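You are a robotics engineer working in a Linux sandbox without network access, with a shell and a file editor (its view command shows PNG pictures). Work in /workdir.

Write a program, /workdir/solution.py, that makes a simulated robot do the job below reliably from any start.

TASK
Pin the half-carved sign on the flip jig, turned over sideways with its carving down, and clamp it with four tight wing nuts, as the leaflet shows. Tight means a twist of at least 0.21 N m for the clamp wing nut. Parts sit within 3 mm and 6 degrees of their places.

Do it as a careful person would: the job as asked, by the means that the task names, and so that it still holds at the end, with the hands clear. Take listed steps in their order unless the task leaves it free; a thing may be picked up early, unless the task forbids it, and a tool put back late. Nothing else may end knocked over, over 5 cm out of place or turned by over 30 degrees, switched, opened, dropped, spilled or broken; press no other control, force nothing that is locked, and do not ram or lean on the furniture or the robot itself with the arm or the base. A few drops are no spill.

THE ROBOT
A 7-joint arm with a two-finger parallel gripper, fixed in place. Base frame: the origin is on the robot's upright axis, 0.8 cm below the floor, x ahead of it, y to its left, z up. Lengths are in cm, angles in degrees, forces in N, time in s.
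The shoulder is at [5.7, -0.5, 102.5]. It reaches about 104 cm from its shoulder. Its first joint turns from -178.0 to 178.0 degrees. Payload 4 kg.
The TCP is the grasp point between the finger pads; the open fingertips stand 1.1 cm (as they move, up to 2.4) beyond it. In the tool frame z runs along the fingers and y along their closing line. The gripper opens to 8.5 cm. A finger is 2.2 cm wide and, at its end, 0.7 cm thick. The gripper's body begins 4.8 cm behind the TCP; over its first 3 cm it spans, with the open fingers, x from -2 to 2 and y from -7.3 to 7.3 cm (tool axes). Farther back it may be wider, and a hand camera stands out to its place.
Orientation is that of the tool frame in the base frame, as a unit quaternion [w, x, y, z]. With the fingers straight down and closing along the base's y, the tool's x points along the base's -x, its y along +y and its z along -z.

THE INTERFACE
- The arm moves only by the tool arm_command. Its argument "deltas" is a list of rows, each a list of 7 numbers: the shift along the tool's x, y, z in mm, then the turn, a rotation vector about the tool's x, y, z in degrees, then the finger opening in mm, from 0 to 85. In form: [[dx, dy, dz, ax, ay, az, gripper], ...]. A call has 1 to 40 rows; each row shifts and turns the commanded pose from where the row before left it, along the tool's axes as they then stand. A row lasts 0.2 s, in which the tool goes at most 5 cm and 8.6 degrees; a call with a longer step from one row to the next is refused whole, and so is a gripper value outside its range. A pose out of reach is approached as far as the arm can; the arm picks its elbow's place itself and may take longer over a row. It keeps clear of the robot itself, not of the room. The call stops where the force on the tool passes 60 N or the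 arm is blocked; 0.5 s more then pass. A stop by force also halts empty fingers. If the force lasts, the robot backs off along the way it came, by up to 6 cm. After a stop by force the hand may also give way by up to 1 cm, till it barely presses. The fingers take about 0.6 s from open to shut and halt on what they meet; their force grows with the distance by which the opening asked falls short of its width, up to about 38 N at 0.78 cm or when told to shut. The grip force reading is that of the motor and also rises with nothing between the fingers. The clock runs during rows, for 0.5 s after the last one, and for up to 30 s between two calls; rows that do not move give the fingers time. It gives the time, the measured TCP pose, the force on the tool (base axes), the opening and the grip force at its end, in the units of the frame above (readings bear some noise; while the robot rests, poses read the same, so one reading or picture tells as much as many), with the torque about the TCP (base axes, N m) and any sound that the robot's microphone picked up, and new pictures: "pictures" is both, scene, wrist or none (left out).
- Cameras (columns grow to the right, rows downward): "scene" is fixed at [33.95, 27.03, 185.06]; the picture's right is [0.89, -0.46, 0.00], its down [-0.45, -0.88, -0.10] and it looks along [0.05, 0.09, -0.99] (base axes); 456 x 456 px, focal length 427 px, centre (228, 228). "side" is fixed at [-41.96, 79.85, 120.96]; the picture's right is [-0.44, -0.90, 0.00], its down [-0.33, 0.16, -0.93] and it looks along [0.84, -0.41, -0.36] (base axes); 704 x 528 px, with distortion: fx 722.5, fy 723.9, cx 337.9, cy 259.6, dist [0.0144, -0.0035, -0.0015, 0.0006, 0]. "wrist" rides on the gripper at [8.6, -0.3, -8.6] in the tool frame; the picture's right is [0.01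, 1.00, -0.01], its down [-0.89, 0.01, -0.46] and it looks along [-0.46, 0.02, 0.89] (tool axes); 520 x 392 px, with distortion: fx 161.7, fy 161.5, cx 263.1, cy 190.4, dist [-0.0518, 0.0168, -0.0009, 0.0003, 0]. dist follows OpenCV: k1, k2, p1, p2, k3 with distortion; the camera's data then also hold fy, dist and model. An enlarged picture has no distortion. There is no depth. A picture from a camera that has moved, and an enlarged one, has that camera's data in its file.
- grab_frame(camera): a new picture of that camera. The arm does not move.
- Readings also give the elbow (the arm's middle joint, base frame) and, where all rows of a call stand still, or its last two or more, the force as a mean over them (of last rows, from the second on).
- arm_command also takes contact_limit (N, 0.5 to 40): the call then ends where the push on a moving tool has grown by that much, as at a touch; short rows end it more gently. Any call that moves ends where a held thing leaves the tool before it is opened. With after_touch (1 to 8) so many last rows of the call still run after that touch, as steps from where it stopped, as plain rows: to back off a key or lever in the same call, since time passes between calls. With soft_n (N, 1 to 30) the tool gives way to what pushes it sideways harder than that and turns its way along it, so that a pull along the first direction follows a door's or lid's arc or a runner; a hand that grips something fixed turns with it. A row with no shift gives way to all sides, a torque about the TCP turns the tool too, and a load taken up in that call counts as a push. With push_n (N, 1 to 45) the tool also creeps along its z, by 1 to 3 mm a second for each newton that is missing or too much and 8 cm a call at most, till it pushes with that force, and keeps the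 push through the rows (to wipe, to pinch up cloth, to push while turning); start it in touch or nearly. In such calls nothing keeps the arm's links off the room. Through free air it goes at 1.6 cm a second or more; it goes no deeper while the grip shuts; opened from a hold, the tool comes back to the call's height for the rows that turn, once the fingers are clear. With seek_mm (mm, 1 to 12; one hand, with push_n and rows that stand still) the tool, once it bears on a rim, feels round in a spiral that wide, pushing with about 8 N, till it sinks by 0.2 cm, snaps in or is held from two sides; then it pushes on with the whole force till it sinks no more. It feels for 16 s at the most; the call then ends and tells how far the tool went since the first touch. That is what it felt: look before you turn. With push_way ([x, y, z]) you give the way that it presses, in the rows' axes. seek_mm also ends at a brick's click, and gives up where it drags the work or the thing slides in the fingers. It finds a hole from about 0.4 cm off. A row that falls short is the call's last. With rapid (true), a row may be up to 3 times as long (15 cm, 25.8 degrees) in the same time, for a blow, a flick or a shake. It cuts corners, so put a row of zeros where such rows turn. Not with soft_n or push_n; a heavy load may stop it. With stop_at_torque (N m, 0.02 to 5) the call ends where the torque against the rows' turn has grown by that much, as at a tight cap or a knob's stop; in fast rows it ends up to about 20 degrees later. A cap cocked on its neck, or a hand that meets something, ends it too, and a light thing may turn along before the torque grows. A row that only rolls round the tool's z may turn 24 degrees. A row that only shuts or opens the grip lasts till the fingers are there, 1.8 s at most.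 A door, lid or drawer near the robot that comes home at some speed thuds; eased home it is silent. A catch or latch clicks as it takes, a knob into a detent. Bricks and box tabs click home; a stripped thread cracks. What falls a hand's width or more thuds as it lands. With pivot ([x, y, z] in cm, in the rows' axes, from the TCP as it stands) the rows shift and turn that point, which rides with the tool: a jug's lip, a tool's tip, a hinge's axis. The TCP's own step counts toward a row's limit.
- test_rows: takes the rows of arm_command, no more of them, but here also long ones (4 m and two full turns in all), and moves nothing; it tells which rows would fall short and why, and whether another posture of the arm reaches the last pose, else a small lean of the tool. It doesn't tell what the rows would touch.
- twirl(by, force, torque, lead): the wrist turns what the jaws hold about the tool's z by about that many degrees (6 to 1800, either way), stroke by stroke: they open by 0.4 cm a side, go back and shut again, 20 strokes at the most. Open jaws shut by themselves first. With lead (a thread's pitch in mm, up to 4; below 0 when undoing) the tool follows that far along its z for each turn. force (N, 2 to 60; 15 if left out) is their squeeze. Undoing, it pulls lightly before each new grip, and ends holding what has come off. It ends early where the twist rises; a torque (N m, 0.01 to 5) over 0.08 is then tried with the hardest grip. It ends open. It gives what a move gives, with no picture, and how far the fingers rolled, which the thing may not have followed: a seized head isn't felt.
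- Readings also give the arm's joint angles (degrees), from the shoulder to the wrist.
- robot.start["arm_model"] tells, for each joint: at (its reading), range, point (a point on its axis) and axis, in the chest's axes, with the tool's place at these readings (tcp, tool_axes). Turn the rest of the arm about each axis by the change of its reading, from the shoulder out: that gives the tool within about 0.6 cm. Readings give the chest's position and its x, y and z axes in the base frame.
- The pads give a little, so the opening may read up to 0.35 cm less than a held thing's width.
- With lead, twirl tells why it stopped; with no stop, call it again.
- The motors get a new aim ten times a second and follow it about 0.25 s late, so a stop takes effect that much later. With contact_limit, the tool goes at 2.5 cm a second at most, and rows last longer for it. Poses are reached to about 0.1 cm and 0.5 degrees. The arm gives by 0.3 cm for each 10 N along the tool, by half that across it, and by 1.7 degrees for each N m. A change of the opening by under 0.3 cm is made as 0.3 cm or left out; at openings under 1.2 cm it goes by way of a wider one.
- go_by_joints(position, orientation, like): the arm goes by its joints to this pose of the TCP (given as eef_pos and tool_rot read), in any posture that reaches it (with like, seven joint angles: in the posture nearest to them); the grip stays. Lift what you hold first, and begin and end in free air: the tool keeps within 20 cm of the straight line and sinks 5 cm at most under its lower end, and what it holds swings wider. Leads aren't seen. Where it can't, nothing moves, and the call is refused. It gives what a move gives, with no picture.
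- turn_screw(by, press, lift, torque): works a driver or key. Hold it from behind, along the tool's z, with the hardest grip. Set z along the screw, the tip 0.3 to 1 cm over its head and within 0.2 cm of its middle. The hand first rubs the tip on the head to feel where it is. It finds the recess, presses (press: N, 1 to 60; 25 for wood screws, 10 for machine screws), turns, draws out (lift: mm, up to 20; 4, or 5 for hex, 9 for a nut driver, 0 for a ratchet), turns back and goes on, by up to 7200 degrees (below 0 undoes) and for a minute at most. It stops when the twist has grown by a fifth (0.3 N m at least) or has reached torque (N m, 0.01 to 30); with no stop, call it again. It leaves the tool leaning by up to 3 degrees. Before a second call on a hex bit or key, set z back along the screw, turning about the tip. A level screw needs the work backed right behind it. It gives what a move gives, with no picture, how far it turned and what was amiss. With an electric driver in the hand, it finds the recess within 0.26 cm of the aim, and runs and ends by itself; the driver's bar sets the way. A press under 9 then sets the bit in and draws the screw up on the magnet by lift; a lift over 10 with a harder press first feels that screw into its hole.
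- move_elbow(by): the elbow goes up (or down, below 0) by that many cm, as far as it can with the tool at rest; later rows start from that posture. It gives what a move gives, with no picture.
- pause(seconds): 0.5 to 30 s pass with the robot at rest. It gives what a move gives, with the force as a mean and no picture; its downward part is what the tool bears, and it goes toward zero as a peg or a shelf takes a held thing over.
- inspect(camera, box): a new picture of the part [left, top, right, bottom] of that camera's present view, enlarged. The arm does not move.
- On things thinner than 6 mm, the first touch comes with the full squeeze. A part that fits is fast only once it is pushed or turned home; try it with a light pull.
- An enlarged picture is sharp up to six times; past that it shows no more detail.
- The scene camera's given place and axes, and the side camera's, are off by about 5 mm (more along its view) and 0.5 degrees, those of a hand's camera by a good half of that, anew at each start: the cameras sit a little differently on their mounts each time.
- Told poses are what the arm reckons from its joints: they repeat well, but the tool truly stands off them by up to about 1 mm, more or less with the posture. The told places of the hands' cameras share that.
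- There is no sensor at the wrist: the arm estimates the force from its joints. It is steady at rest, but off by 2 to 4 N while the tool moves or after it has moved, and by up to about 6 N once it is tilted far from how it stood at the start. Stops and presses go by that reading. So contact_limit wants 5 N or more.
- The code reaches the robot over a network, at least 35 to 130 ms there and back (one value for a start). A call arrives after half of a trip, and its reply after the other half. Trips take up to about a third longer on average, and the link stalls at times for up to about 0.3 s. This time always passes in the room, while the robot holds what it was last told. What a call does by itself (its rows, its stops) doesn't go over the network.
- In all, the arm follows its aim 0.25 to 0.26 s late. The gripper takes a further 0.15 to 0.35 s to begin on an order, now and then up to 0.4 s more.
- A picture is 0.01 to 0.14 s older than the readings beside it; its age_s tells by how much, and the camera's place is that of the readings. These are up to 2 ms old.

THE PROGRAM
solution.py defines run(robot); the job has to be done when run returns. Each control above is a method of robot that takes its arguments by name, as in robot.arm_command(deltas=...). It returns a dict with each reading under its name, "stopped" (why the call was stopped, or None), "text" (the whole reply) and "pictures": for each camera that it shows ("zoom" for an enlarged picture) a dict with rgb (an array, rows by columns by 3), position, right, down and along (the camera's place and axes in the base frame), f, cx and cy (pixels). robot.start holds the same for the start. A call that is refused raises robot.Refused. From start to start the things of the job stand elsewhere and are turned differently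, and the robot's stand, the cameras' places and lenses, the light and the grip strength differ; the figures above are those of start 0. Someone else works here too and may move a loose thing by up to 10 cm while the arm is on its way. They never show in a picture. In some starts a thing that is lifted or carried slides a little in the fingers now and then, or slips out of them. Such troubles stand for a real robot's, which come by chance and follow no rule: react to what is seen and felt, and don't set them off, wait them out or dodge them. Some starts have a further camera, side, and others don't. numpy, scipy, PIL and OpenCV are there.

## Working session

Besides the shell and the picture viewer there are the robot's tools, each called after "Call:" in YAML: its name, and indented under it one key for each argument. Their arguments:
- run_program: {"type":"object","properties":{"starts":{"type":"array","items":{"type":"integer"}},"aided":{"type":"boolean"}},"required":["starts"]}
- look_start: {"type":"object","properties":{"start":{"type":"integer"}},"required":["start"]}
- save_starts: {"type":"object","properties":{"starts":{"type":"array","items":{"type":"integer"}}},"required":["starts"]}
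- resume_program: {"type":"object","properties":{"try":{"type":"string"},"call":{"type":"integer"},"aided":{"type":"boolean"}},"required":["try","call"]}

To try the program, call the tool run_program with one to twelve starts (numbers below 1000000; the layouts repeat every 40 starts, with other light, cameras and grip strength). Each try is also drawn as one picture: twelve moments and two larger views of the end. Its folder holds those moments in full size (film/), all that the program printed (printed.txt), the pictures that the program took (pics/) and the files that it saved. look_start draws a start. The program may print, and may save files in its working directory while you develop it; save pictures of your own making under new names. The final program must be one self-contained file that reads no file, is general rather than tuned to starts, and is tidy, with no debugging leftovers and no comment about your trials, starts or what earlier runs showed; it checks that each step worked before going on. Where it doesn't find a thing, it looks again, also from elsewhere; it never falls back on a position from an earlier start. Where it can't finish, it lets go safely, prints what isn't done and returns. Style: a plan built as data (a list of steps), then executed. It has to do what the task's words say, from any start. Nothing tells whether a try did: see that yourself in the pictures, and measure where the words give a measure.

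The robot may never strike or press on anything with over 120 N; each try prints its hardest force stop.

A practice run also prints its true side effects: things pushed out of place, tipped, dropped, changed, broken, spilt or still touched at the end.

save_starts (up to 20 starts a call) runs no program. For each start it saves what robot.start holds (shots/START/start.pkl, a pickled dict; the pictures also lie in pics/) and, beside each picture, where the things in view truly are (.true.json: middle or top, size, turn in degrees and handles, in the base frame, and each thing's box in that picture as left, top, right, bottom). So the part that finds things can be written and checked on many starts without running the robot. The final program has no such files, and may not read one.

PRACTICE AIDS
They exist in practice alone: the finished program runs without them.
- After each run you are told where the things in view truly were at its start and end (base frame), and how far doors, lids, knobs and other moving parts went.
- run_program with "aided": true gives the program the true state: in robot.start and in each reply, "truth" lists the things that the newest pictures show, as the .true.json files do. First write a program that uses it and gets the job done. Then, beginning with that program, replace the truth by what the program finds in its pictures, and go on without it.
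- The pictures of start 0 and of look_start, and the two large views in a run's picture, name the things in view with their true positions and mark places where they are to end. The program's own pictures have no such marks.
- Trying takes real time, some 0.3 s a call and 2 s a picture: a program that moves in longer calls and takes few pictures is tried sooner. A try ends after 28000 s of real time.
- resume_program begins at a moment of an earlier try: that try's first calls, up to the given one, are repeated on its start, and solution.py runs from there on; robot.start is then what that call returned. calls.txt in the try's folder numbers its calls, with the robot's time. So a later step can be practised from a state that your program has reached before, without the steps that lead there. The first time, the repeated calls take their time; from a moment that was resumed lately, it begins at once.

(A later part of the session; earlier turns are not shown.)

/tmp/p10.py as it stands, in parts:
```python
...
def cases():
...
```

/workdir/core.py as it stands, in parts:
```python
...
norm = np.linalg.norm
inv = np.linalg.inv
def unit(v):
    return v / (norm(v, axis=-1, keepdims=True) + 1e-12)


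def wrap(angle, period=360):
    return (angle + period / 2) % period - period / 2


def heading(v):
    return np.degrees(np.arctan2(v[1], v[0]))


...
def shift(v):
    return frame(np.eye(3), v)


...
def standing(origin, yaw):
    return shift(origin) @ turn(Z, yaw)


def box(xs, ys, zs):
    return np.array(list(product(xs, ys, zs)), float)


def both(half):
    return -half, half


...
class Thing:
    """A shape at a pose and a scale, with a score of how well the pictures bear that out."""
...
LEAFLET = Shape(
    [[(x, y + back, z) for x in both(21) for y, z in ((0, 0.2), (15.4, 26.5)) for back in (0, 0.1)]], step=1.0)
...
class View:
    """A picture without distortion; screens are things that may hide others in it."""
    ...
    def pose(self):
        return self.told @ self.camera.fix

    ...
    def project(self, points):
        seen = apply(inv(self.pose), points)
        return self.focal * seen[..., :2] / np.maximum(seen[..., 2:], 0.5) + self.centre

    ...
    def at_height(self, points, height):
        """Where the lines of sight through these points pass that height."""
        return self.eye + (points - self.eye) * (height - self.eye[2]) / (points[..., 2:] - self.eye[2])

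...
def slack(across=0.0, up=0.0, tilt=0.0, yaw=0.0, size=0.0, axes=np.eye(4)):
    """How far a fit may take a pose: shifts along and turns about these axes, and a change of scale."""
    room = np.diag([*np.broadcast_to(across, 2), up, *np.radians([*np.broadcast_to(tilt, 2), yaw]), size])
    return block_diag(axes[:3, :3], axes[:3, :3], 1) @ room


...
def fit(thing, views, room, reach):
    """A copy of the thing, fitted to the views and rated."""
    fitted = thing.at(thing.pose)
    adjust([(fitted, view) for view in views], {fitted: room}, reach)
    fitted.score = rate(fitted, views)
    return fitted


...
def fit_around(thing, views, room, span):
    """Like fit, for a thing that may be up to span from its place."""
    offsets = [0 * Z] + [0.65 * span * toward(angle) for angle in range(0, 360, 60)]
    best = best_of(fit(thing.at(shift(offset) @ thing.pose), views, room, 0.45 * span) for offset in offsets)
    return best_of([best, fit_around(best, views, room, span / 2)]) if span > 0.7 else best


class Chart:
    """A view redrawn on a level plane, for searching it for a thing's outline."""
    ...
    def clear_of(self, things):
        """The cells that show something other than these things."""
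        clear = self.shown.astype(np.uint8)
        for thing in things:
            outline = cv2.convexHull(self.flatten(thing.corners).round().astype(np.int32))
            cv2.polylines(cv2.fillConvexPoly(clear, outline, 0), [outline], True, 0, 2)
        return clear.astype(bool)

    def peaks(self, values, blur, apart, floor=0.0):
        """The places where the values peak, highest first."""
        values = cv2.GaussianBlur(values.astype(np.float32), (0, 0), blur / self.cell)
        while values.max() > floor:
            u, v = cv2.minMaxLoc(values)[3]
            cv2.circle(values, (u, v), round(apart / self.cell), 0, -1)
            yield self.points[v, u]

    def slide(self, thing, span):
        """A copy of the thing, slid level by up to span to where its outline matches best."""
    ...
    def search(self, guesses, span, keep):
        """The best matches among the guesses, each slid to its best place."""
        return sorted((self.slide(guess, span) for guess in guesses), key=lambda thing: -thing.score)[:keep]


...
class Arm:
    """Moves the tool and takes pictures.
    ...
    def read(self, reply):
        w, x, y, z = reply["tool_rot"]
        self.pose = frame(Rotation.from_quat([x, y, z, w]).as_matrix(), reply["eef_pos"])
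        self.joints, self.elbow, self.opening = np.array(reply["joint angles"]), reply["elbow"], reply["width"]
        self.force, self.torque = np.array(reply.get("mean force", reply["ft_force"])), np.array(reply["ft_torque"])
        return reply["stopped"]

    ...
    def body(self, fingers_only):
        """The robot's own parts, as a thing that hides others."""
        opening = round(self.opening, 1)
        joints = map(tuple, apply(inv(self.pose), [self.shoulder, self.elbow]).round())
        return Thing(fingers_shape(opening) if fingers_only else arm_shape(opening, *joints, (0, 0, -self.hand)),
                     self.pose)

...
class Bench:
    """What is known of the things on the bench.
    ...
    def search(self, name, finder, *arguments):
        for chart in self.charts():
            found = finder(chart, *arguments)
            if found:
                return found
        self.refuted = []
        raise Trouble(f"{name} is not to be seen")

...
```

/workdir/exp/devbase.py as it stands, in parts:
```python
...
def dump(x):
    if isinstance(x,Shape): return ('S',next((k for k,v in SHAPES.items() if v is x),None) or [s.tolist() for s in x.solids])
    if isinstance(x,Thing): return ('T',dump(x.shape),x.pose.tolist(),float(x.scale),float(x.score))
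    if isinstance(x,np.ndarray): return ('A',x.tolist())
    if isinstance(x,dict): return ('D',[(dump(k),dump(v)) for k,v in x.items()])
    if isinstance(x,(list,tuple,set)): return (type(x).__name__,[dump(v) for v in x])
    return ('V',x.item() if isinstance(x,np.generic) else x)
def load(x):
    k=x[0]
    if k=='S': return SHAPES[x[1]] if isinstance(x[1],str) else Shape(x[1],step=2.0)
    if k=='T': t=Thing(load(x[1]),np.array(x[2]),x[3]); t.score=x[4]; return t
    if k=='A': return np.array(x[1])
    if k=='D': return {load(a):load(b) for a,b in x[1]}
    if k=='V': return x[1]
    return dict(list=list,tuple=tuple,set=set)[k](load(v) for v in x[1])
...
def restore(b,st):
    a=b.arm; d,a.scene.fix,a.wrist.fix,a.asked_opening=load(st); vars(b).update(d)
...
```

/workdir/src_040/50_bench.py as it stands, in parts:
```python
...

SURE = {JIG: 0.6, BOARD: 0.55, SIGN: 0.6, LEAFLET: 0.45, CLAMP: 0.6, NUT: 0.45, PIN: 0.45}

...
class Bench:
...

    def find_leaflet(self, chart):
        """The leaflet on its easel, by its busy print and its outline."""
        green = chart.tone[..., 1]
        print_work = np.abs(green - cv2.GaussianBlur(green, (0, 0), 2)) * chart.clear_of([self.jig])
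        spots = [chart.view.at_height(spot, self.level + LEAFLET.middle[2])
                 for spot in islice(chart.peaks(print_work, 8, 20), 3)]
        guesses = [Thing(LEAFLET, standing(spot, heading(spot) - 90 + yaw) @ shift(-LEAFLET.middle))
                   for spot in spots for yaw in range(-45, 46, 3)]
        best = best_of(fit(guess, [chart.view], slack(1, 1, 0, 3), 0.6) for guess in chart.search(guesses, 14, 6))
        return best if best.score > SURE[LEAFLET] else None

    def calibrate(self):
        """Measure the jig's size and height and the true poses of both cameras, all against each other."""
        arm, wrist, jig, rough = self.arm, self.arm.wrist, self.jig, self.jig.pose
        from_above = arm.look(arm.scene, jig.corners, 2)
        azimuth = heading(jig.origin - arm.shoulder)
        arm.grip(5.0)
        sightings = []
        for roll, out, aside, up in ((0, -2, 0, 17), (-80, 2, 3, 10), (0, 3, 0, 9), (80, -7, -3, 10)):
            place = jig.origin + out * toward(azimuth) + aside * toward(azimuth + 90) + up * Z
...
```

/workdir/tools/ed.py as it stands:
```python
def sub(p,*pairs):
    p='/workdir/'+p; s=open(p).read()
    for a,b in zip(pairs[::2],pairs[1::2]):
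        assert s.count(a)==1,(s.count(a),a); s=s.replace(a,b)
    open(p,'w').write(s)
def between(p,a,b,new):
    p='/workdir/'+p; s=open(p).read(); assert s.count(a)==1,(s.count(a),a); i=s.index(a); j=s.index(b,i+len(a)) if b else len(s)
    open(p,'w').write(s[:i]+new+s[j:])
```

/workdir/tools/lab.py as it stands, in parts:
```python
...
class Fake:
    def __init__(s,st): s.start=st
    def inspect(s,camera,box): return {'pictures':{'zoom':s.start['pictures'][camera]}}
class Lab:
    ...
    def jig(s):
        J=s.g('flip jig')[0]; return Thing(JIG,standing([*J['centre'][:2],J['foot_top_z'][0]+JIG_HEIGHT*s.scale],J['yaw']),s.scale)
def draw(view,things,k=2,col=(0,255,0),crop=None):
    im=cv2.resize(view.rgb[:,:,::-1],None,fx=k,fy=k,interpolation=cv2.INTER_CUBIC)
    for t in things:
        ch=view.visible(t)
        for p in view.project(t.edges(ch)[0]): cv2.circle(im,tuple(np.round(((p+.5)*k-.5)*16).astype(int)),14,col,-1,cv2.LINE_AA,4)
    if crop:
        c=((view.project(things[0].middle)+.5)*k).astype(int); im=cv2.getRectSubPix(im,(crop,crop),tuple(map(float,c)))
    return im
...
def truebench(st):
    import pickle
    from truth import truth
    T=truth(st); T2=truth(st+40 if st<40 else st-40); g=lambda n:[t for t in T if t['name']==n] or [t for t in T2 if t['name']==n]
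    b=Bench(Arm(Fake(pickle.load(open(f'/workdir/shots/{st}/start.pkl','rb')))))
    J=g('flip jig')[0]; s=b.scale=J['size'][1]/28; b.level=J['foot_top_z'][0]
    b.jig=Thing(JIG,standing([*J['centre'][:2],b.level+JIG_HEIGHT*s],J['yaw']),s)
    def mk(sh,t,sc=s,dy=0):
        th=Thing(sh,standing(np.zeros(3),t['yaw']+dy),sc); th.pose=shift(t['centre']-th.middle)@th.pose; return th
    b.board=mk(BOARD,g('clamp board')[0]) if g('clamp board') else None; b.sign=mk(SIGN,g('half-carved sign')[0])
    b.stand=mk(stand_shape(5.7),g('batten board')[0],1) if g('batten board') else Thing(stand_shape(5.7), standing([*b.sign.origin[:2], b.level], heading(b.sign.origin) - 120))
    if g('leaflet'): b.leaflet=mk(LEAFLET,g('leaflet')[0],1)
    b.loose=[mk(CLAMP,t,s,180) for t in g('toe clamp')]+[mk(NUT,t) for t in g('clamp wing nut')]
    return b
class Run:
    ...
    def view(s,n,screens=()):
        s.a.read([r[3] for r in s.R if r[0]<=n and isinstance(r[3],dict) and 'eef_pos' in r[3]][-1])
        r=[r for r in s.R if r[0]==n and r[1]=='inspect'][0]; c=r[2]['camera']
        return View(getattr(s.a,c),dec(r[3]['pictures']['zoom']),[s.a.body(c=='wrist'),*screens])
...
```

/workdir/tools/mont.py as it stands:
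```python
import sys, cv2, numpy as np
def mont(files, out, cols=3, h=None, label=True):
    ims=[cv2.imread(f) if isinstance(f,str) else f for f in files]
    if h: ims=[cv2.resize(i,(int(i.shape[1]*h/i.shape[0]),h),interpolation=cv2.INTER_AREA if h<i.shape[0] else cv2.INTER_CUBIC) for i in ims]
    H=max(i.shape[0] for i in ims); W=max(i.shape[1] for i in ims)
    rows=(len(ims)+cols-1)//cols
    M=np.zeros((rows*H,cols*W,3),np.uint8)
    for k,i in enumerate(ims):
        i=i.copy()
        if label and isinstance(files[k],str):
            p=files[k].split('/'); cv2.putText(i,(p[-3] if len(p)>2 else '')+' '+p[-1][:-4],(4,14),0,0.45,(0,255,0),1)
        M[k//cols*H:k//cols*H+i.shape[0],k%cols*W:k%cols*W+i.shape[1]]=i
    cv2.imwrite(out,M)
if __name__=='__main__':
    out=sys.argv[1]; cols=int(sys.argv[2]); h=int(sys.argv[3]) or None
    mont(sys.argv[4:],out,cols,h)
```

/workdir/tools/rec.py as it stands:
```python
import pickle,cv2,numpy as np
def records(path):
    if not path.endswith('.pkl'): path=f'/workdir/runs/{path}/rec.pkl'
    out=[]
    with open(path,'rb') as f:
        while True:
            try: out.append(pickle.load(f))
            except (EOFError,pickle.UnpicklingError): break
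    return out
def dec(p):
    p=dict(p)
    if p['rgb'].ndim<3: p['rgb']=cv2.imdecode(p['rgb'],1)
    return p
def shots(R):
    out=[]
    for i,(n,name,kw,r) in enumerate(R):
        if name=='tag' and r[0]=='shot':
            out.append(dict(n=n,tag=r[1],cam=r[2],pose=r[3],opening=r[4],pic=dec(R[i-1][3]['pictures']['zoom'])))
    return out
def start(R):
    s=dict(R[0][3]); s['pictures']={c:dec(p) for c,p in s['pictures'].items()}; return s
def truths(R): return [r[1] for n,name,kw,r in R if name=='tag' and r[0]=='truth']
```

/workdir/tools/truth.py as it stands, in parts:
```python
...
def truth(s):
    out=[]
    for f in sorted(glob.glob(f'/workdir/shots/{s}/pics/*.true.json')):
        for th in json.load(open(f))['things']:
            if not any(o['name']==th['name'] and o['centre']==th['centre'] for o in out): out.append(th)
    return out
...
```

View /workdir/view/m.png

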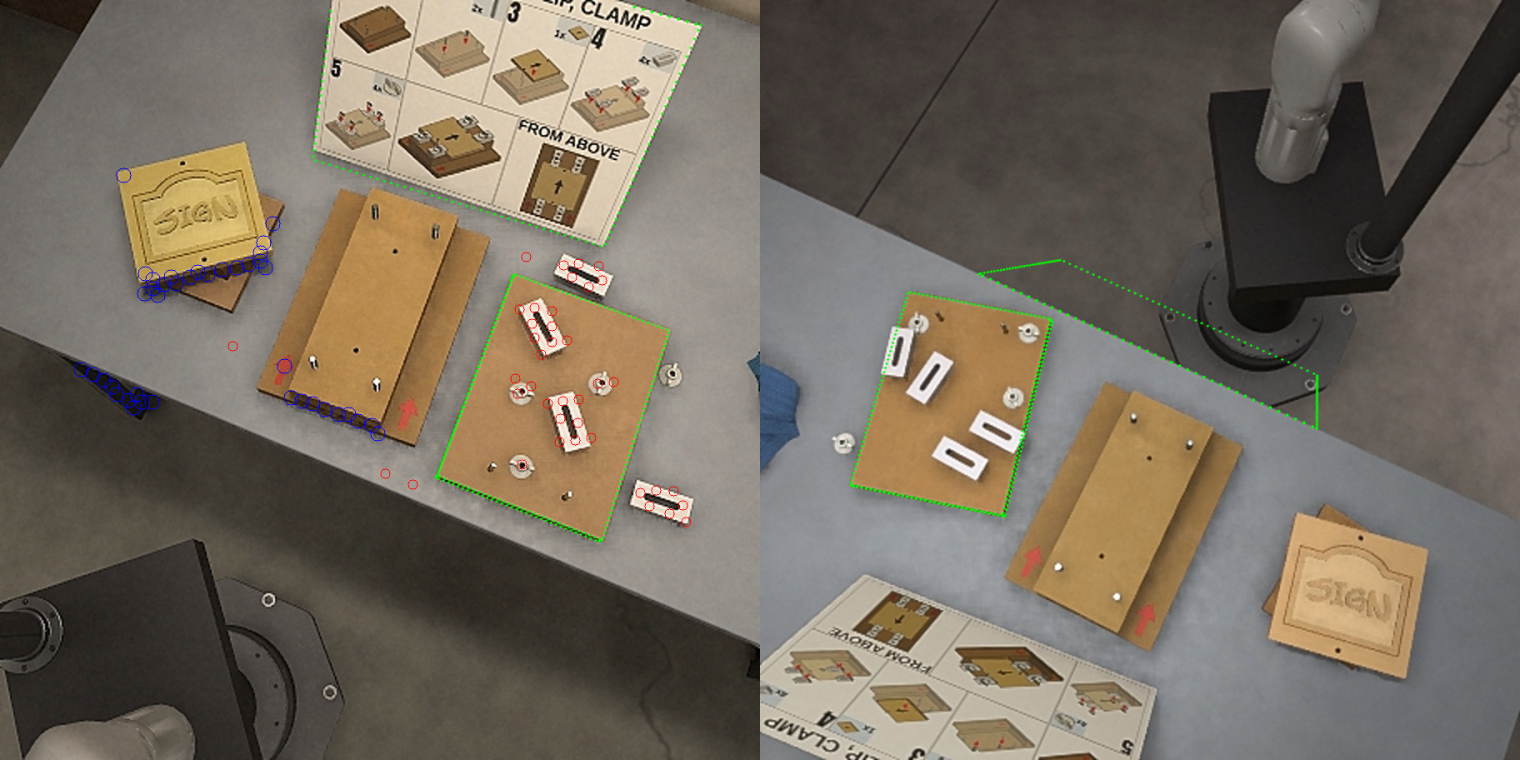

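```bash
cd /workdir && ls shots | sort -n | tr '\n' ' '; cat tools/truth.py; cat > tools/mkset.py <<'EOF'
exec(open('/workdir/tools/lab.py').read())
import pickle
out=pickle.load(open('/workdir/exp/set.pkl','rb')) if os.path.exists('/workdir/exp/set.pkl') else {}
for d in sorted(glob.glob('/workdir/runs/*/rec.pkl'))[::-1]:
    name=d.split('/')[-2]; st=int(name.split('start')[1].split('_')[0])
    if st in out: continue
    try:
        R=records(name)
        S=[(r[0],r[3][1]) for r in R if r[1]=='tag' and r[3][0]=='state']
        S=[(n,s) for n,s in S if load(s)[0].get('stand') is not None and not load(s)[0]['fitted']]
        if not S: continue
        n,s=S[0]
        full=[r for r in R if r[1]=='inspect' and r[2]['camera']=='scene' and r[2]['box'][2]-r[2]['box'][0]>400 and r[0]<=n+3]
        if not full: continue
        r=full[-1]; read=[x[3] for x in R if x[0]<=r[0] and isinstance(x[3],dict) and 'eef_pos' in x[3]][-1]
        T=list(r[3].get('truth') or ())
        for x in R:
            if isinstance(x[3],dict):
                for t in x[3].get('truth') or ():
                    if t['name'] in('leaflet','batten board','clamp board') and not any(o['name']==t['name'] for o in T): T.append(t)
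        if T: out[st]=dict(name=name,start=R[0][3],state=s,pic=r[3]['pictures']['zoom'],read={k:v for k,v in read.items() if k not in('truth','pictures')},T=T)
    except Exception as e: print(name,repr(e))
pickle.dump(out,open('/workdir/exp/set.pkl','wb')); print(len(out),sorted(out))
EOF
time python3 tools/mkset.py
```

```text
0 1 2 3 4 5 6 7 8 9 10 11 12 13 14 15 16 17 18 19 40 41 42 43 44 45 46 47 48 49 50 51 52 53 54 55 56 57 58 59 import json,glob,numpy as np
def truth(s):
    out=[]
    for f in sorted(glob.glob(f'/workdir/shots/{s}/pics/*.true.json')):
        for th in json.load(open(f))['things']:
            if not any(o['name']==th['name'] and o['centre']==th['centre'] for o in out): out.append(th)
    return out
def brief(s):
    T=truth(s); g=lambda n:[t for t in T if t['name']==n]
    j=g('flip jig')[0]; sg=g('half-carved sign')
    sg=sg[0] if sg else dict(centre=None,yaw=0,tilt=0)
    b=g('batten board'); l=g('leaflet'); cb=g('clamp board')
    return f"{s} jig {j['centre'][:2]} {j['yaw']:.0f} s={j['size'][1]/28:.3f} z={j['foot_top_z'][0]} sign {sg['centre']} {sg['yaw']:.0f} t{sg['tilt']} bat {(b[0]['centre'][:2],b[0]['size'],b[0]['yaw']) if b else ''} leaf {(l[0]['centre'][:2],l[0]['yaw']) if l else ''} pins {[t['tilt'] for t in g('dowel pin')]} cl {[t['tilt'] for t in g('toe clamp')]} nut {[t['tilt'] for t in g('clamp wing nut')]}"
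if __name__=='__main__':
    import sys
    for s in sys.argv[1:]: print(brief(s))
89 [0, 1, 2, 3, 4, 5, 6, 7, 8, 9, 10, 11, 13, 14, 15, 16, 17, 18, 19, 20, 21, 22, 23, 24, 25, 26, 27, 28, 29, 31, 33, 44, 45, 47, 50, 52, 56, 60, 62, 64, 65, 66, 68, 69, 80, 81, 82, 83, 84, 85, 86, 87, 88, 89, 90, 91, 92, 93, 94, 95, 96, 97, 98, 99, 101, 103, 107, 109, 120, 121, 122, 123, 124, 125, 126, 127, 128, 129, 130, 131, 132, 133, 134, 135, 136, 137, 138, 139, 167]
real	0m20.184s
user	0m16.418s
sys	0m0.784s
```

Call:
save_starts:
  starts: [20,21,22,23,24,25,26,27,28,29,30,31,32,33,34,35,36,37,38,39]

```text
shots/20: start.pkl, pics/000_scene.true.json, pics/000_wrist.true.json, pics/000_side.true.json
shots/21: start.pkl, pics/000_scene.true.json, pics/000_wrist.true.json, pics/000_side.true.json
shots/22: start.pkl, pics/000_scene.true.json, pics/000_wrist.true.json, pics/000_side.true.json
shots/23: start.pkl, pics/000_scene.true.json, pics/000_wrist.true.json, pics/000_side.true.json
shots/24: start.pkl, pics/000_scene.true.json, pics/000_wrist.true.json, pics/000_side.true.json
shots/25: start.pkl, pics/000_scene.true.json, pics/000_wrist.true.json, pics/000_side.true.json
shots/26: start.pkl, pics/000_scene.true.json, pics/000_wrist.true.json, pics/000_side.true.json
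shots/27: start.pkl, pics/000_scene.true.json, pics/000_wrist.true.json, pics/000_side.true.json
shots/28: start.pkl, pics/000_scene.true.json, pics/000_wrist.true.json, pics/000_side.true.json
shots/29: start.pkl, pics/000_scene.true.json, pics/000_wrist.true.json, pics/000_side.true.json
shots/30: start.pkl, pics/000_scene.true.json, pics/000_wrist.true.json, pics/000_side.true.json
shots/31: start.pkl, pics/000_scene.true.json, pics/000_wrist.true.json, pics/000_side.true.json
shots/32: start.pkl, pics/000_scene.true.json, pics/000_wrist.true.json, pics/000_side.true.json
shots/33: start.pkl, pics/000_scene.true.json, pics/000_wrist.true.json, pics/000_side.true.json
shots/34: start.pkl, pics/000_scene.true.json, pics/000_wrist.true.json, pics/000_side.true.json
shots/35: start.pkl, pics/000_scene.true.json, pics/000_wrist.true.json, pics/000_side.true.json
shots/36: start.pkl, pics/000_scene.true.json, pics/000_wrist.true.json, pics/000_side.true.json
shots/37: start.pkl, pics/000_scene.true.json, pics/000_wrist.true.json, pics/000_side.true.json
shots/38: start.pkl, pics/000_scene.true.json, pics/000_wrist.true.json, pics/000_side.true.json
shots/39: start.pkl, pics/000_scene.true.json, pics/000_wrist.true.json, pics/000_side.true.json
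```

Call:
save_starts:
  starts: [60,61,62,63,64,65,66,67,68,69,70,71,72,73,74,75,76,77,78,79]

```text
shots/60: start.pkl, pics/000_scene.true.json, pics/000_wrist.true.json, pics/000_side.true.json
shots/61: start.pkl, pics/000_scene.true.json, pics/000_wrist.true.json, pics/000_side.true.json
shots/62: start.pkl, pics/000_scene.true.json, pics/000_wrist.true.json, pics/000_side.true.json
shots/63: start.pkl, pics/000_scene.true.json, pics/000_wrist.true.json, pics/000_side.true.json
shots/64: start.pkl, pics/000_scene.true.json, pics/000_wrist.true.json, pics/000_side.true.json
shots/65: start.pkl, pics/000_scene.true.json, pics/000_wrist.true.json, pics/000_side.true.json
shots/66: start.pkl, pics/000_scene.true.json, pics/000_wrist.true.json, pics/000_side.true.json
shots/67: start.pkl, pics/000_scene.true.json, pics/000_wrist.true.json, pics/000_side.true.json
shots/68: start.pkl, pics/000_scene.true.json, pics/000_wrist.true.json, pics/000_side.true.json
shots/69: start.pkl, pics/000_scene.true.json, pics/000_wrist.true.json, pics/000_side.true.json
shots/70: start.pkl, pics/000_scene.true.json, pics/000_wrist.true.json, pics/000_side.true.json
shots/71: start.pkl, pics/000_scene.true.json, pics/000_wrist.true.json, pics/000_side.true.json
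shots/72: start.pkl, pics/000_scene.true.json, pics/000_wrist.true.json, pics/000_side.true.json
shots/73: start.pkl, pics/000_scene.true.json, pics/000_wrist.true.json, pics/000_side.true.json
shots/74: start.pkl, pics/000_scene.true.json, pics/000_wrist.true.json, pics/000_side.true.json
shots/75: start.pkl, pics/000_scene.true.json, pics/000_wrist.true.json, pics/000_side.true.json
shots/76: start.pkl, pics/000_scene.true.json, pics/000_wrist.true.json, pics/000_side.true.json
shots/77: start.pkl, pics/000_scene.true.json, pics/000_wrist.true.json, pics/000_side.true.json
shots/78: start.pkl, pics/000_scene.true.json, pics/000_wrist.true.json, pics/000_side.true.json
shots/79: start.pkl, pics/000_scene.true.json, pics/000_wrist.true.json, pics/000_side.true.json
```

Call:
save_starts:
  starts: [110,111,112,113,114,115,116,117,118,119,150,151,152,153,154,155,156,157,158,159]

```text
start 110: the simulator could not run this start; take another
start 111: the simulator could not run this start; take another
start 112: the simulator could not run this start; take another
start 113: the simulator could not run this start; take another
start 114: the simulator could not run this start; take another
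start 115: the simulator could not run this start; take another
start 116: the simulator could not run this start; take another
start 117: the simulator could not run this start; take another
start 118: the simulator could not run this start; take another
start 119: the simulator could not run this start; take another
start 150: the simulator could not run this start; take another
start 151: the simulator could not run this start; take another
start 152: the simulator could not run this start; take another
start 153: the simulator could not run this start; take another
start 154: the simulator could not run this start; take another
start 155: the simulator could not run this start; take another
start 156: the simulator could not run this start; take another
start 157: the simulator could not run this start; take another
start 158: the simulator could not run this start; take another
start 159: the simulator could not run this start; take another
```

```bash
cd /workdir && cat > tools/cases.py <<'EOF'
exec(open('/workdir/tools/lab.py').read())
import pickle
from truth import truth
SET=pickle.load(open('/workdir/exp/set.pkl','rb'))
def layout_truth(st,name):
    for k in (st%40,st%40+40):
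        c=[t for t in truth(k) if t['name']==name]
        if c: return c[0]
    for k,c in SET.items():
        c=[t for t in c['T'] if t['name']==name]
        if k%40==st%40 and c: return c[0]
def case(st):
    c=SET[st]; s=dict(c['start']); s['pictures']={k:dec(p) for k,p in s['pictures'].items()}
    a=Arm(Fake(s)); b=Bench(a); restore(b,c['state']); a.read(c['read']); b.refuted=[]; b.loose=[]
    v=View(a.scene,dec(c['pic']),[a.body(False)])
    return b,Chart(v,v.at_height(v.eye+v.pose[:3,2],b.level),80,.4),c['T']
def shotcase(st):
    b=truebench(st); a=b.arm; b.loose=[]
    v=View(a.scene,a.robot.start['pictures']['scene'],[a.body(False)])
    seen=fit_around(b.jig,[v],slack(2,2,.3,2),3)
    if seen.score>.6: a.scene.fix=inv(v.told)@b.jig.pose@inv(seen.pose)@v.pose
    return b,Chart(v,v.at_height(v.eye+v.pose[:3,2],b.level),80,.4),truth(st)
EOF
cat > /tmp/a.py <<'EOF'
exec(open('/workdir/tools/cases.py').read())
for st in range(40):
    j=layout_truth(st,'flip jig'); l=layout_truth(st,'leaflet')
    if l:
        J=np.array(j['centre']);L=np.array(l['centre'])
        print(st,'rj %.0f rl %.0f dh %.0f dist %.0f yaw-rel %.0f'%(norm(J[:2]),norm(L[:2]),heading(L)-heading(J),norm((L-J)[:2]),wrap(l['yaw']-heading(L)+90)),l['size'],end=' | ' if st%2==0 else '\n')
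print()
for st in sorted(SET):
    b,ch,T=case(st); l=[t for t in T if t['name']=='leaflet']; l=l[0] if l else layout_truth(st,'leaflet')
    e=norm((b.leaflet.middle-l['centre'])[:2]) if l else -1
    print(f"{st}:{b.leaflet.score:.2f}/{e:.1f}",end=' ')
EOF
python3 /tmp/a.py
```

```text
0 rj 64 rl 96 dh -5 dist 33 yaw-rel -1 [42.0, 19.3, 26.5] | 1 rj 54 rl 86 dh -7 dist 33 yaw-rel 5 [42.0, 19.3, 26.5]
2 rj 63 rl 90 dh -2 dist 27 yaw-rel -5 [42.0, 19.3, 26.5] | 3 rj 67 rl 95 dh -8 dist 29 yaw-rel 4 [42.0, 19.3, 26.5]
4 rj 56 rl 89 dh -5 dist 33 yaw-rel -11 [42.0, 19.3, 26.5] | 5 rj 54 rl 85 dh -1 dist 31 yaw-rel -17 [42.0, 19.3, 26.5]
6 rj 61 rl 90 dh -4 dist 30 yaw-rel 4 [42.0, 19.3, 26.5] | 7 rj 58 rl 93 dh -1 dist 36 yaw-rel -1 [42.0, 19.3, 26.5]
8 rj 56 rl 88 dh -5 dist 32 yaw-rel 5 [42.0, 19.3, 26.5] | 9 rj 60 rl 87 dh -9 dist 29 yaw-rel 1 [42.0, 19.3, 26.5]
10 rj 56 rl 91 dh -2 dist 34 yaw-rel 2 [42.0, 19.3, 26.5] | 11 rj 50 rl 85 dh -1 dist 34 yaw-rel -5 [42.0, 19.3, 26.5]
12 rj 55 rl 87 dh -9 dist 33 yaw-rel 9 [42.0, 19.3, 26.5] | 13 rj 51 rl 86 dh -4 dist 35 yaw-rel -14 [42.0, 19.3, 26.5]
14 rj 65 rl 92 dh 0 dist 27 yaw-rel 0 [42.0, 19.3, 26.5] | 15 rj 63 rl 97 dh -9 dist 36 yaw-rel 11 [42.0, 19.3, 26.5]
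16 rj 50 rl 88 dh -10 dist 39 yaw-rel 13 [42.0, 19.3, 26.5] | 17 rj 51 rl 80 dh -1 dist 29 yaw-rel 12 [42.0, 19.3, 26.5]
18 rj 56 rl 92 dh -1 dist 35 yaw-rel -14 [42.0, 19.3, 26.5] | 19 rj 54 rl 87 dh 0 dist 33 yaw-rel -9 [42.0, 19.3, 26.5]
20 rj 55 rl 89 dh -1 dist 34 yaw-rel -0 [42.0, 19.3, 26.5] | 21 rj 67 rl 94 dh -0 dist 27 yaw-rel -2 [42.0, 19.3, 26.5]
22 rj 51 rl 85 dh 0 dist 33 yaw-rel -11 [42.0, 19.3, 26.5] | 23 rj 60 rl 91 dh -4 dist 31 yaw-rel 11 [42.0, 19.3, 26.5]
24 rj 53 rl 86 dh -5 dist 33 yaw-rel -4 [42.0, 19.3, 26.5] | 25 rj 66 rl 99 dh -2 dist 33 yaw-rel -5 [42.0, 19.3, 26.5]
26 rj 61 rl 92 dh -9 dist 33 yaw-rel 12 [42.0, 19.3, 26.5] | 27 rj 56 rl 89 dh -5 dist 33 yaw-rel 9 [42.0, 19.3, 26.5]
28 rj 52 rl 89 dh -2 dist 37 yaw-rel -11 [42.0, 19.3, 26.5] | 29 rj 65 rl 96 dh -0 dist 30 yaw-rel 3 [42.0, 19.3, 26.5]
31 rj 63 rl 93 dh 0 dist 30 yaw-rel 9 [42.0, 19.3, 26.5]
33 rj 64 rl 95 dh -3 dist 31 yaw-rel 12 [42.0, 19.3, 26.5]
34 rj 52 rl 81 dh -5 dist 30 yaw-rel 4 [42.0, 19.3, 26.5] | 
0:0.90/1.9 1:0.88/2.0 2:0.88/1.3 3:0.88/1.5 4:0.91/1.9 5:0.83/1.3 6:0.90/1.8 7:0.91/1.7 8:0.86/1.4 9:0.97/1.9 10:0.88/1.2 11:0.74/1.8 13:0.83/1.9 14:0.64/2.7 15:0.88/1.2 16:0.88/2.0 17:0.88/2.0 18:0.90/1.4 19:0.93/1.2 20:0.79/2.2 21:0.89/2.0 22:0.89/1.8 23:0.90/2.1 24:0.87/1.4 25:0.79/2.2 26:0.86/2.0 27:0.86/2.0 28:0.92/1.0 29:0.67/2.3 31:0.74/2.4 33:0.47/52.6 44:0.91/1.9 45:0.87/1.7 47:0.71/2.4 50:0.93/1.9 52:0.91/1.8 56:0.92/1.7 60:0.88/1.5 62:0.90/1.7 64:0.79/1.8 65:0.91/1.4 66:0.88/2.0 68:0.66/2.7 69:0.90/1.9 80:0.92/1.8 81:0.91/1.7 82:0.78/2.1 83:0.86/1.5 84:0.95/2.0 85:0.93/1.2 86:0.94/1.1 87:0.88/1.6 88:0.66/1.4 89:0.86/1.6 90:0.79/1.6 91:0.65/1.2 92:0.85/1.4 93:0.97/1.9 94:0.91/1.3 95:0.88/1.1 96:0.86/1.4 97:0.84/1.9 98:0.88/1.8 99:0.93/1.3 101:0.67/1.4 103:0.77/2.7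 107:0.73/2.5 109:0.84/2.0 120:0.90/1.9 121:0.72/1.8 122:0.73/2.6 123:0.89/2.0 124:0.87/2.0 125:0.79/2.0 126:0.87/2.0 127:0.85/1.4 128:0.88/2.0 129:0.85/1.9 130:0.86/1.2 131:0.88/1.9 132:0.89/1.9 133:0.88/1.9 134:0.86/0.8 135:0.81/1.2 136:0.88/2.2 137:0.87/2.0 138:0.92/1.8 139:0.85/1.3 167:0.97/1.9 
```

```bash
cd /workdir && cat > /tmp/leaf.py <<'EOF'
exec(open('/workdir/tools/cases.py').read())
def cands(self,chart):
    green = chart.tone[..., 1]
    print_work = np.abs(green - cv2.GaussianBlur(green, (0, 0), 2)) * chart.clear_of([t for t in (self.jig,self.board) if t])
    busy=cv2.GaussianBlur(print_work,(0,0),5)
    found=[]
    for spot in islice(chart.peaks(print_work, 8, 20), 3):
        middle=chart.view.at_height(spot, self.level + LEAFLET.middle[2])
        guesses = [Thing(LEAFLET, standing(middle, heading(middle) - 90 + yaw) @ shift(-LEAFLET.middle)) for yaw in range(-45, 46, 3)]
        found+=[fit(guess, [chart.view], slack(1, 1, 0, 3), 0.6) for guess in chart.search(guesses, 18, 4)]
    out=[]
    for f in found:
        face=chart.shown&~chart.clear_of([f])
        out.append((f,np.percentile(busy[face],25) if face.any() else 0,np.median(busy[face]) if face.any() else 0,face.sum()))
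    return out
k=int(sys.argv[1])
for kind,st in ([('r',s) for s in sorted(SET)]+[('s',s) for s in range(80)])[k::2]:
    try: b,ch,T=(case if kind=='r' else shotcase)(st)
    except Exception as e: print(kind,st,'ERR',repr(e)); continue
    l=[t for t in T if t['name']=='leaflet']; l=l[0] if l else layout_truth(st,'leaflet')
    L=np.array(l['centre']) if l else b.jig.origin+32*unit(b.jig.origin*(1,1,0))
    C=cands(b,ch); good=[c for c in C if norm((c[0].middle-L)[:2])<(4 if l else 14)]; bad=[c for c in C if c not in good]
    f=lambda cs:(lambda c:f"{c[0].score:.2f} {c[1]:.3f} {c[2]:.3f} n{c[3]} e{norm((c[0].middle-L)[:2]):.0f}")(max(cs,key=lambda c:c[0].score)) if cs else '-'
    print(kind,st,'good',f(good),'| bad',f(bad),flush=True)
EOF
(python3 /tmp/leaf.py 0 > /tmp/l0.txt & python3 /tmp/leaf.py 1 > /tmp/l1.txt; wait); cat /tmp/l0.txt /tmp/l1.txt > /tmp/l.txt; wc -l /tmp/l.txt; grep ERR /tmp/l.txt | head -5; echo lowest good; sort -k4,4 /tmp/l.txt | grep -v ERR | head -22; echo lowest busy; sort -k5,5 /tmp/l.txt | grep -v ERR | head -5; echo highest bad; sed 's/.*bad //' /tmp/l.txt | paste -d' ' - <(cut -d'|' -f1 /tmp/l.txt) | grep -v ERR | sort -r | head -20
```

```text
169 /tmp/l.txt
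lowest good
r 33 good - | bad 0.58 0.020 0.044 n5089 e89
s 33 good - | bad 0.57 0.018 0.039 n7362 e77
r 68 good 0.57 0.047 0.062 n10258 e3 | bad 0.40 0.048 0.063 n9209 e6
s 37 good 0.57 0.042 0.055 n13487 e4 | bad 0.46 0.008 0.021 n12958 e72
r 88 good 0.65 0.057 0.075 n10683 e1 | bad -
r 47 good 0.66 0.052 0.069 n10681 e2 | bad 0.16 0.047 0.065 n9154 e5
r 91 good 0.66 0.049 0.064 n11768 e1 | bad -
r 29 good 0.70 0.046 0.058 n8068 e2 | bad 0.44 0.012 0.021 n5365 e61
s 36 good 0.72 0.041 0.055 n11531 e12 | bad 0.59 0.015 0.039 n6768 e50
r 101 good 0.73 0.054 0.069 n10696 e1 | bad 0.43 0.052 0.065 n10690 e4
r 135 good 0.73 0.046 0.062 n9922 e1 | bad 0.37 0.000 0.005 n5905 e39
s 68 good 0.73 0.048 0.063 n10565 e2 | bad 0.38 0.047 0.064 n9752 e6
r 107 good 0.74 0.046 0.061 n9368 e2 | bad 0.26 0.043 0.058 n9939 e5
r 25 good 0.74 0.044 0.057 n8553 e2 | bad 0.26 0.004 0.010 n7355 e45
s 11 good 0.75 0.054 0.069 n11478 e1 | bad 0.46 0.002 0.009 n8178 e32
r 103 good 0.77 0.044 0.057 n10256 e3 | bad 0.24 0.037 0.048 n5689 e8
r 109 good 0.77 0.045 0.059 n12612 e2 | bad -
r 31 good 0.77 0.053 0.067 n10299 e2 | bad 0.33 0.051 0.064 n6811 e8
s 31 good 0.77 0.050 0.066 n10809 e2 | bad -
s 75 good 0.77 0.042 0.055 n11116 e9 | bad 0.28 0.001 0.008 n9533 e38
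r 82 good 0.79 0.044 0.056 n10883 e2 | bad 0.23 0.002 0.006 n9108 e36
s 13 good 0.79 0.066 0.076 n4987 e2 | bad 0.34 0.031 0.042 n1769 e50
lowest busy
r 17 good 0.89 0.038 0.056 n11022 e2 | bad -
s 69 good 0.89 0.039 0.053 n11146 e2 | bad 0.41 0.003 0.021 n11472 e76
s 14 good 0.85 0.041 0.057 n13750 e1 | bad 0.36 0.007 0.017 n8632 e47
s 36 good 0.72 0.041 0.055 n11531 e12 | bad 0.59 0.015 0.039 n6768 e50
r 130 good 0.86 0.042 0.053 n10368 e1 | bad 0.48 0.010 0.018 n5909 e63
highest bad
0.91 0.059 0.075 n9927 e14 s 38 good 0.87 0.060 0.075 n9876 e14 
0.85 0.060 0.079 n10462 e14 s 78 good 0.89 0.061 0.080 n10065 e14 
0.72 0.007 0.021 n8273 e88 s 44 good 0.86 0.047 0.061 n10836 e1 
0.61 0.016 0.032 n2710 e73 s 49 good 0.91 0.051 0.066 n9080 e2 
0.60 0.014 0.033 n4208 e66 r 4 good 0.91 0.046 0.061 n10921 e2 
0.59 0.015 0.039 n6768 e50 s 36 good 0.72 0.041 0.055 n11531 e12 
0.58 0.061 0.078 n10060 e4 s 61 good 0.93 0.062 0.080 n10021 e3 
0.58 0.020 0.044 n5089 e89 r 33 good - 
0.57 0.018 0.039 n7362 e77 s 33 good - 
0.57 0.016 0.031 n4516 e67 r 138 good 0.92 0.044 0.057 n11178 e2 
0.55 0.017 0.033 n4817 e69 r 90 good 0.92 0.046 0.058 n10771 e2 
0.53 0.025 0.038 n1647 e71 s 53 good 0.88 0.057 0.069 n6908 e2 
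0.51 0.018 0.038 n5655 e62 s 30 good 0.87 0.047 0.060 n11403 e7 
0.50 0.020 0.041 n3095 e53 r 64 good 0.91 0.066 0.083 n7039 e2 
0.48 0.017 0.035 n2380 e81 r 167 good 0.97 0.049 0.063 n8257 e2 
0.48 0.014 0.039 n5090 e65 r 8 good 0.87 0.043 0.055 n11056 e2 
0.48 0.014 0.034 n5279 e63 s 0 good 0.82 0.044 0.054 n9338 e1 
0.48 0.011 0.036 n6866 e95 s 62 good 0.94 0.059 0.076 n10492 e1 
0.48 0.010 0.020 n5439 e62 s 29 good 0.85 0.045 0.057 n8196 e1 
0.48 0.010 0.018 n5909 e63 r 130 good 0.86 0.042 0.053 n10368 e1 
```

```bash
cd /workdir && sed -n '1,/^k=int/p' /tmp/leaf.py | sed '$d' > /tmp/a.py && cat >> /tmp/a.py <<'EOF'
ims=[]
for kind,st in (('r',33),('s',37)):
    b,ch,T=(case if kind=='r' else shotcase)(st); l=layout_truth(st,'leaflet')
    C=cands(b,ch)
    for c in C: print(c[0].middle.round(),round(heading(c[0].pose[:3,0])),np.round([c[0].score,*c[1:]],3))
    if l:
        t=Thing(LEAFLET,standing(l['centre'],l['yaw'])@shift(-LEAFLET.middle)); t=fit_around(t,[ch.view],slack(1,1,0,3),3); print('true',t.middle,t.score,ch.slide(t,2).score,ch.slide(t,18).score)
    else: t=max(C,key=lambda c:c[0].score)[0]
    im=draw(ch.view,[t],2)
    green = ch.tone[..., 1]
    pw = np.abs(green - cv2.GaussianBlur(green, (0, 0), 2)) * ch.clear_of([b.jig])
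    for s in islice(ch.peaks(pw,8,20),3): cv2.circle(im,tuple((ch.view.project(s)*2).astype(int)),9,(255,0,0),2)
    ims.append(im)
mont(ims,'/workdir/view/m.png',2,560)
EOF
python3 /tmp/a.py
```

```text
[49. 57. 88.] -28 [   0.112    0.       0.004 5752.   ]
[49. 57. 88.] -23 [   0.079    0.       0.004 5584.   ]
[54. 55. 88.] -30 [   0.278    0.       0.005 5872.   ]
[54. 55. 88.] -30 [   0.302    0.001    0.005 5890.   ]
[29. 32. 88.] -31 [   0.461    0.022    0.044 2783.   ]
[29. 32. 88.] -31 [   0.46     0.022    0.044 2783.   ]
[ 3. 30. 88.] 1 [   0.227    0.008    0.05  2275.   ]
[28. 48. 88.] 1 [   0.18     0.       0.005 4140.   ]
[-4. 11. 88.] 49 [   0.582    0.02     0.044 5089.   ]
[-4. 11. 88.] 49 [   0.581    0.02     0.044 5066.   ]
[-7. 26. 88.] 3 [   0.141    0.007    0.036 1690.   ]
[-6. -3. 88.] 0 [   0.068    0.018    0.037 1475.   ]
true [56.423 74.859 86.504] 0.8321783739325094 0.24650431991717137 0.24650431991717137
[73. 15. 87.] -124 [    0.412     0.008     0.023 12396.   ]
[74. 17. 88.] -124 [    0.461     0.008     0.021 12958.   ]
[74. 15. 87.] -121 [    0.213     0.008     0.024 12636.   ]
[58. 17. 88.] -39 [   0.195    0.004    0.015 9674.   ]
[43. 76. 89.] -32 [    0.529     0.041     0.054 13905.   ]
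[41. 74. 88.] -27 [    0.458     0.041     0.053 13185.   ]
[42. 76. 88.] -29 [    0.511     0.042     0.054 13511.   ]
[43. 77. 87.] -35 [    0.567     0.042     0.055 13487.   ]
[44. 79. 88.] -46 [    0.3       0.039     0.052 13899.   ]
[45. 79. 88.] -50 [    0.193     0.035     0.049 14032.   ]
[43. 78. 88.] -35 [    0.529     0.04      0.054 13699.   ]
[43. 78. 88.] -35 [    0.526     0.04      0.054 13699.   ]
```

View /workdir/view/m.png

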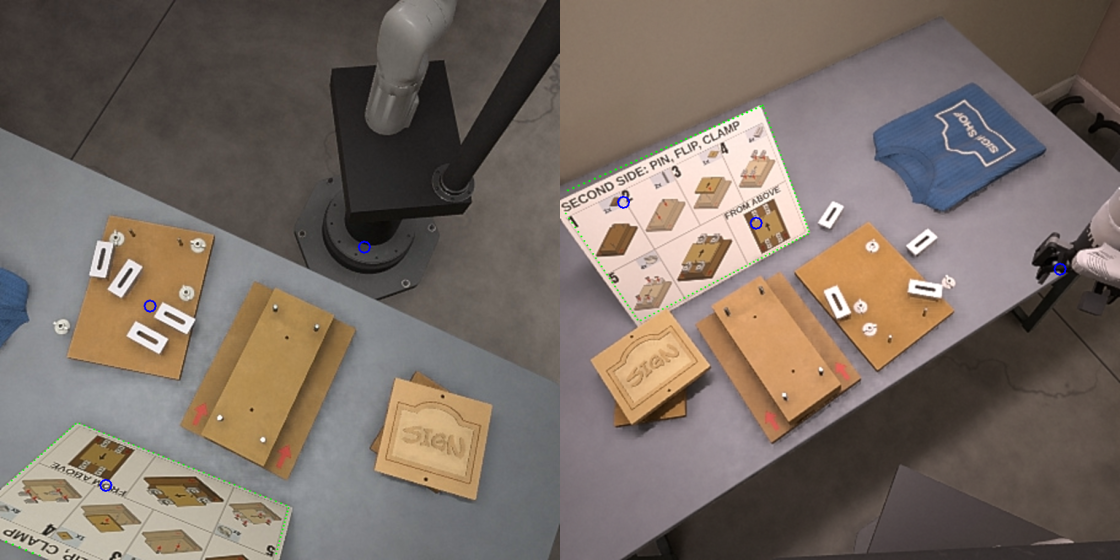

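```bash
cd /workdir && cat > /tmp/e.py <<'EOF'
exec(open('/workdir/tools/ed.py').read())
s=open('src/50_bench.py').read()
a=s.index('    def find_leaflet(self, chart):'); b=s.index('    def calibrate(self):')
s=s[:a]+'''    def find_leaflet(self, chart):
        """The leaflet on its easel: an outline that is filled with busy print."""
        green = chart.tone[..., 1]
        print_work = np.abs(green - cv2.GaussianBlur(green, (0, 0), 2)) * chart.clear_of([self.jig, self.board])
        busy = cv2.GaussianBlur(print_work, (0, 0), 5)

        def merit(leaflet):
            face = busy[chart.shown & ~chart.clear_of([leaflet])]
            return leaflet.score * min(1.0, np.percentile(face, 25) / 0.035) if len(face) > 2000 else 0.0

        spots = [chart.view.at_height(spot + offset, self.level + LEAFLET.middle[2])
                 for spot in islice(chart.peaks(print_work, 8, 20), 3) for offset in box(both(9), both(9), [0])]
        guesses = [chart.slide(Thing(LEAFLET, standing(spot, heading(spot) - 90 + yaw) @ shift(-LEAFLET.middle)), 10)
                   for spot in spots for yaw in range(-45, 46, 3)]
        best = max((fit_around(guess, [chart.view], slack(1, 1, 0, 3), 1.4)
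                    for guess in sorted(guesses, key=merit)[-6:]), key=merit)
        return best if merit(best) > SURE[LEAFLET] else None

'''+s[b:]
s=s.replace('LEAFLET: 0.45','LEAFLET: 0.5')
open('src/50_bench.py','w').write(s)
EOF
python3 /tmp/e.py; cat > /tmp/leaf.py <<'EOF'
exec(open('/workdir/tools/cases.py').read())
k=int(sys.argv[1])
for kind,st in ([('r',s) for s in sorted(SET)]+[('s',s) for s in range(80)])[k::2]:
    b,ch,T=(case if kind=='r' else shotcase)(st); b.board=b.board or b.jig
    l=[t for t in T if t['name']=='leaflet']; l=l[0] if l else layout_truth(st,'leaflet')
    l=l or {'centre':{30:[51.6, 71.1, 86.4],32:[52.9, 56.6, 88.0],35:[73.9, 47.9, 87.2],36:[71.8, 54.0, 86.7],37:[42.7, 77.4, 87.9],38:[56.3, 57.9, 86.8]}.get(st%40,b.jig.origin+32*unit(b.jig.origin*(1,1,0)))}
    t=time.time(); f=b.find_leaflet(ch)
    print(kind,st,f"{f.score:.2f} {norm((f.middle-l['centre'])[:2]):.1f}" if f else '0 99',round(time.time()-t,1),flush=True)
EOF
(python3 /tmp/leaf.py 0 > /tmp/l0.txt & python3 /tmp/leaf.py 1 > /tmp/l1.txt; wait); cat /tmp/l0.txt /tmp/l1.txt > /tmp/l.txt; wc -l /tmp/l.txt; sort -k3,3n /tmp/l.txt | head -8 | tr '\n' '|'; echo; sort -k4,4nr /tmp/l.txt | head -14 | tr '\n' '|'
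```

```text
169 /tmp/l.txt
r 13 0.83 2.0 0.7|r 33 0.83 1.8 0.7|s 0 0.84 1.0 0.7|s 17 0.84 0.9 0.9|s 33 0.84 1.9 0.9|r 11 0.85 1.0 0.8|r 14 0.85 0.7 0.8|s 16 0.85 1.1 0.9|
s 39 0.94 5.0 0.8|s 79 0.91 4.4 0.8|s 61 0.93 2.6 0.8|s 37 0.85 2.2 0.8|s 54 0.88 2.2 0.9|r 136 0.89 2.1 0.7|r 23 0.90 2.1 0.7|r 83 0.91 2.1 0.8|r 89 0.89 2.1 0.8|r 96 0.90 2.1 0.7|s 56 0.88 2.1 0.8|s 70 0.90 2.1 0.9|s 73 0.89 2.1 0.8|r 10 0.88 2.0 0.7|
```

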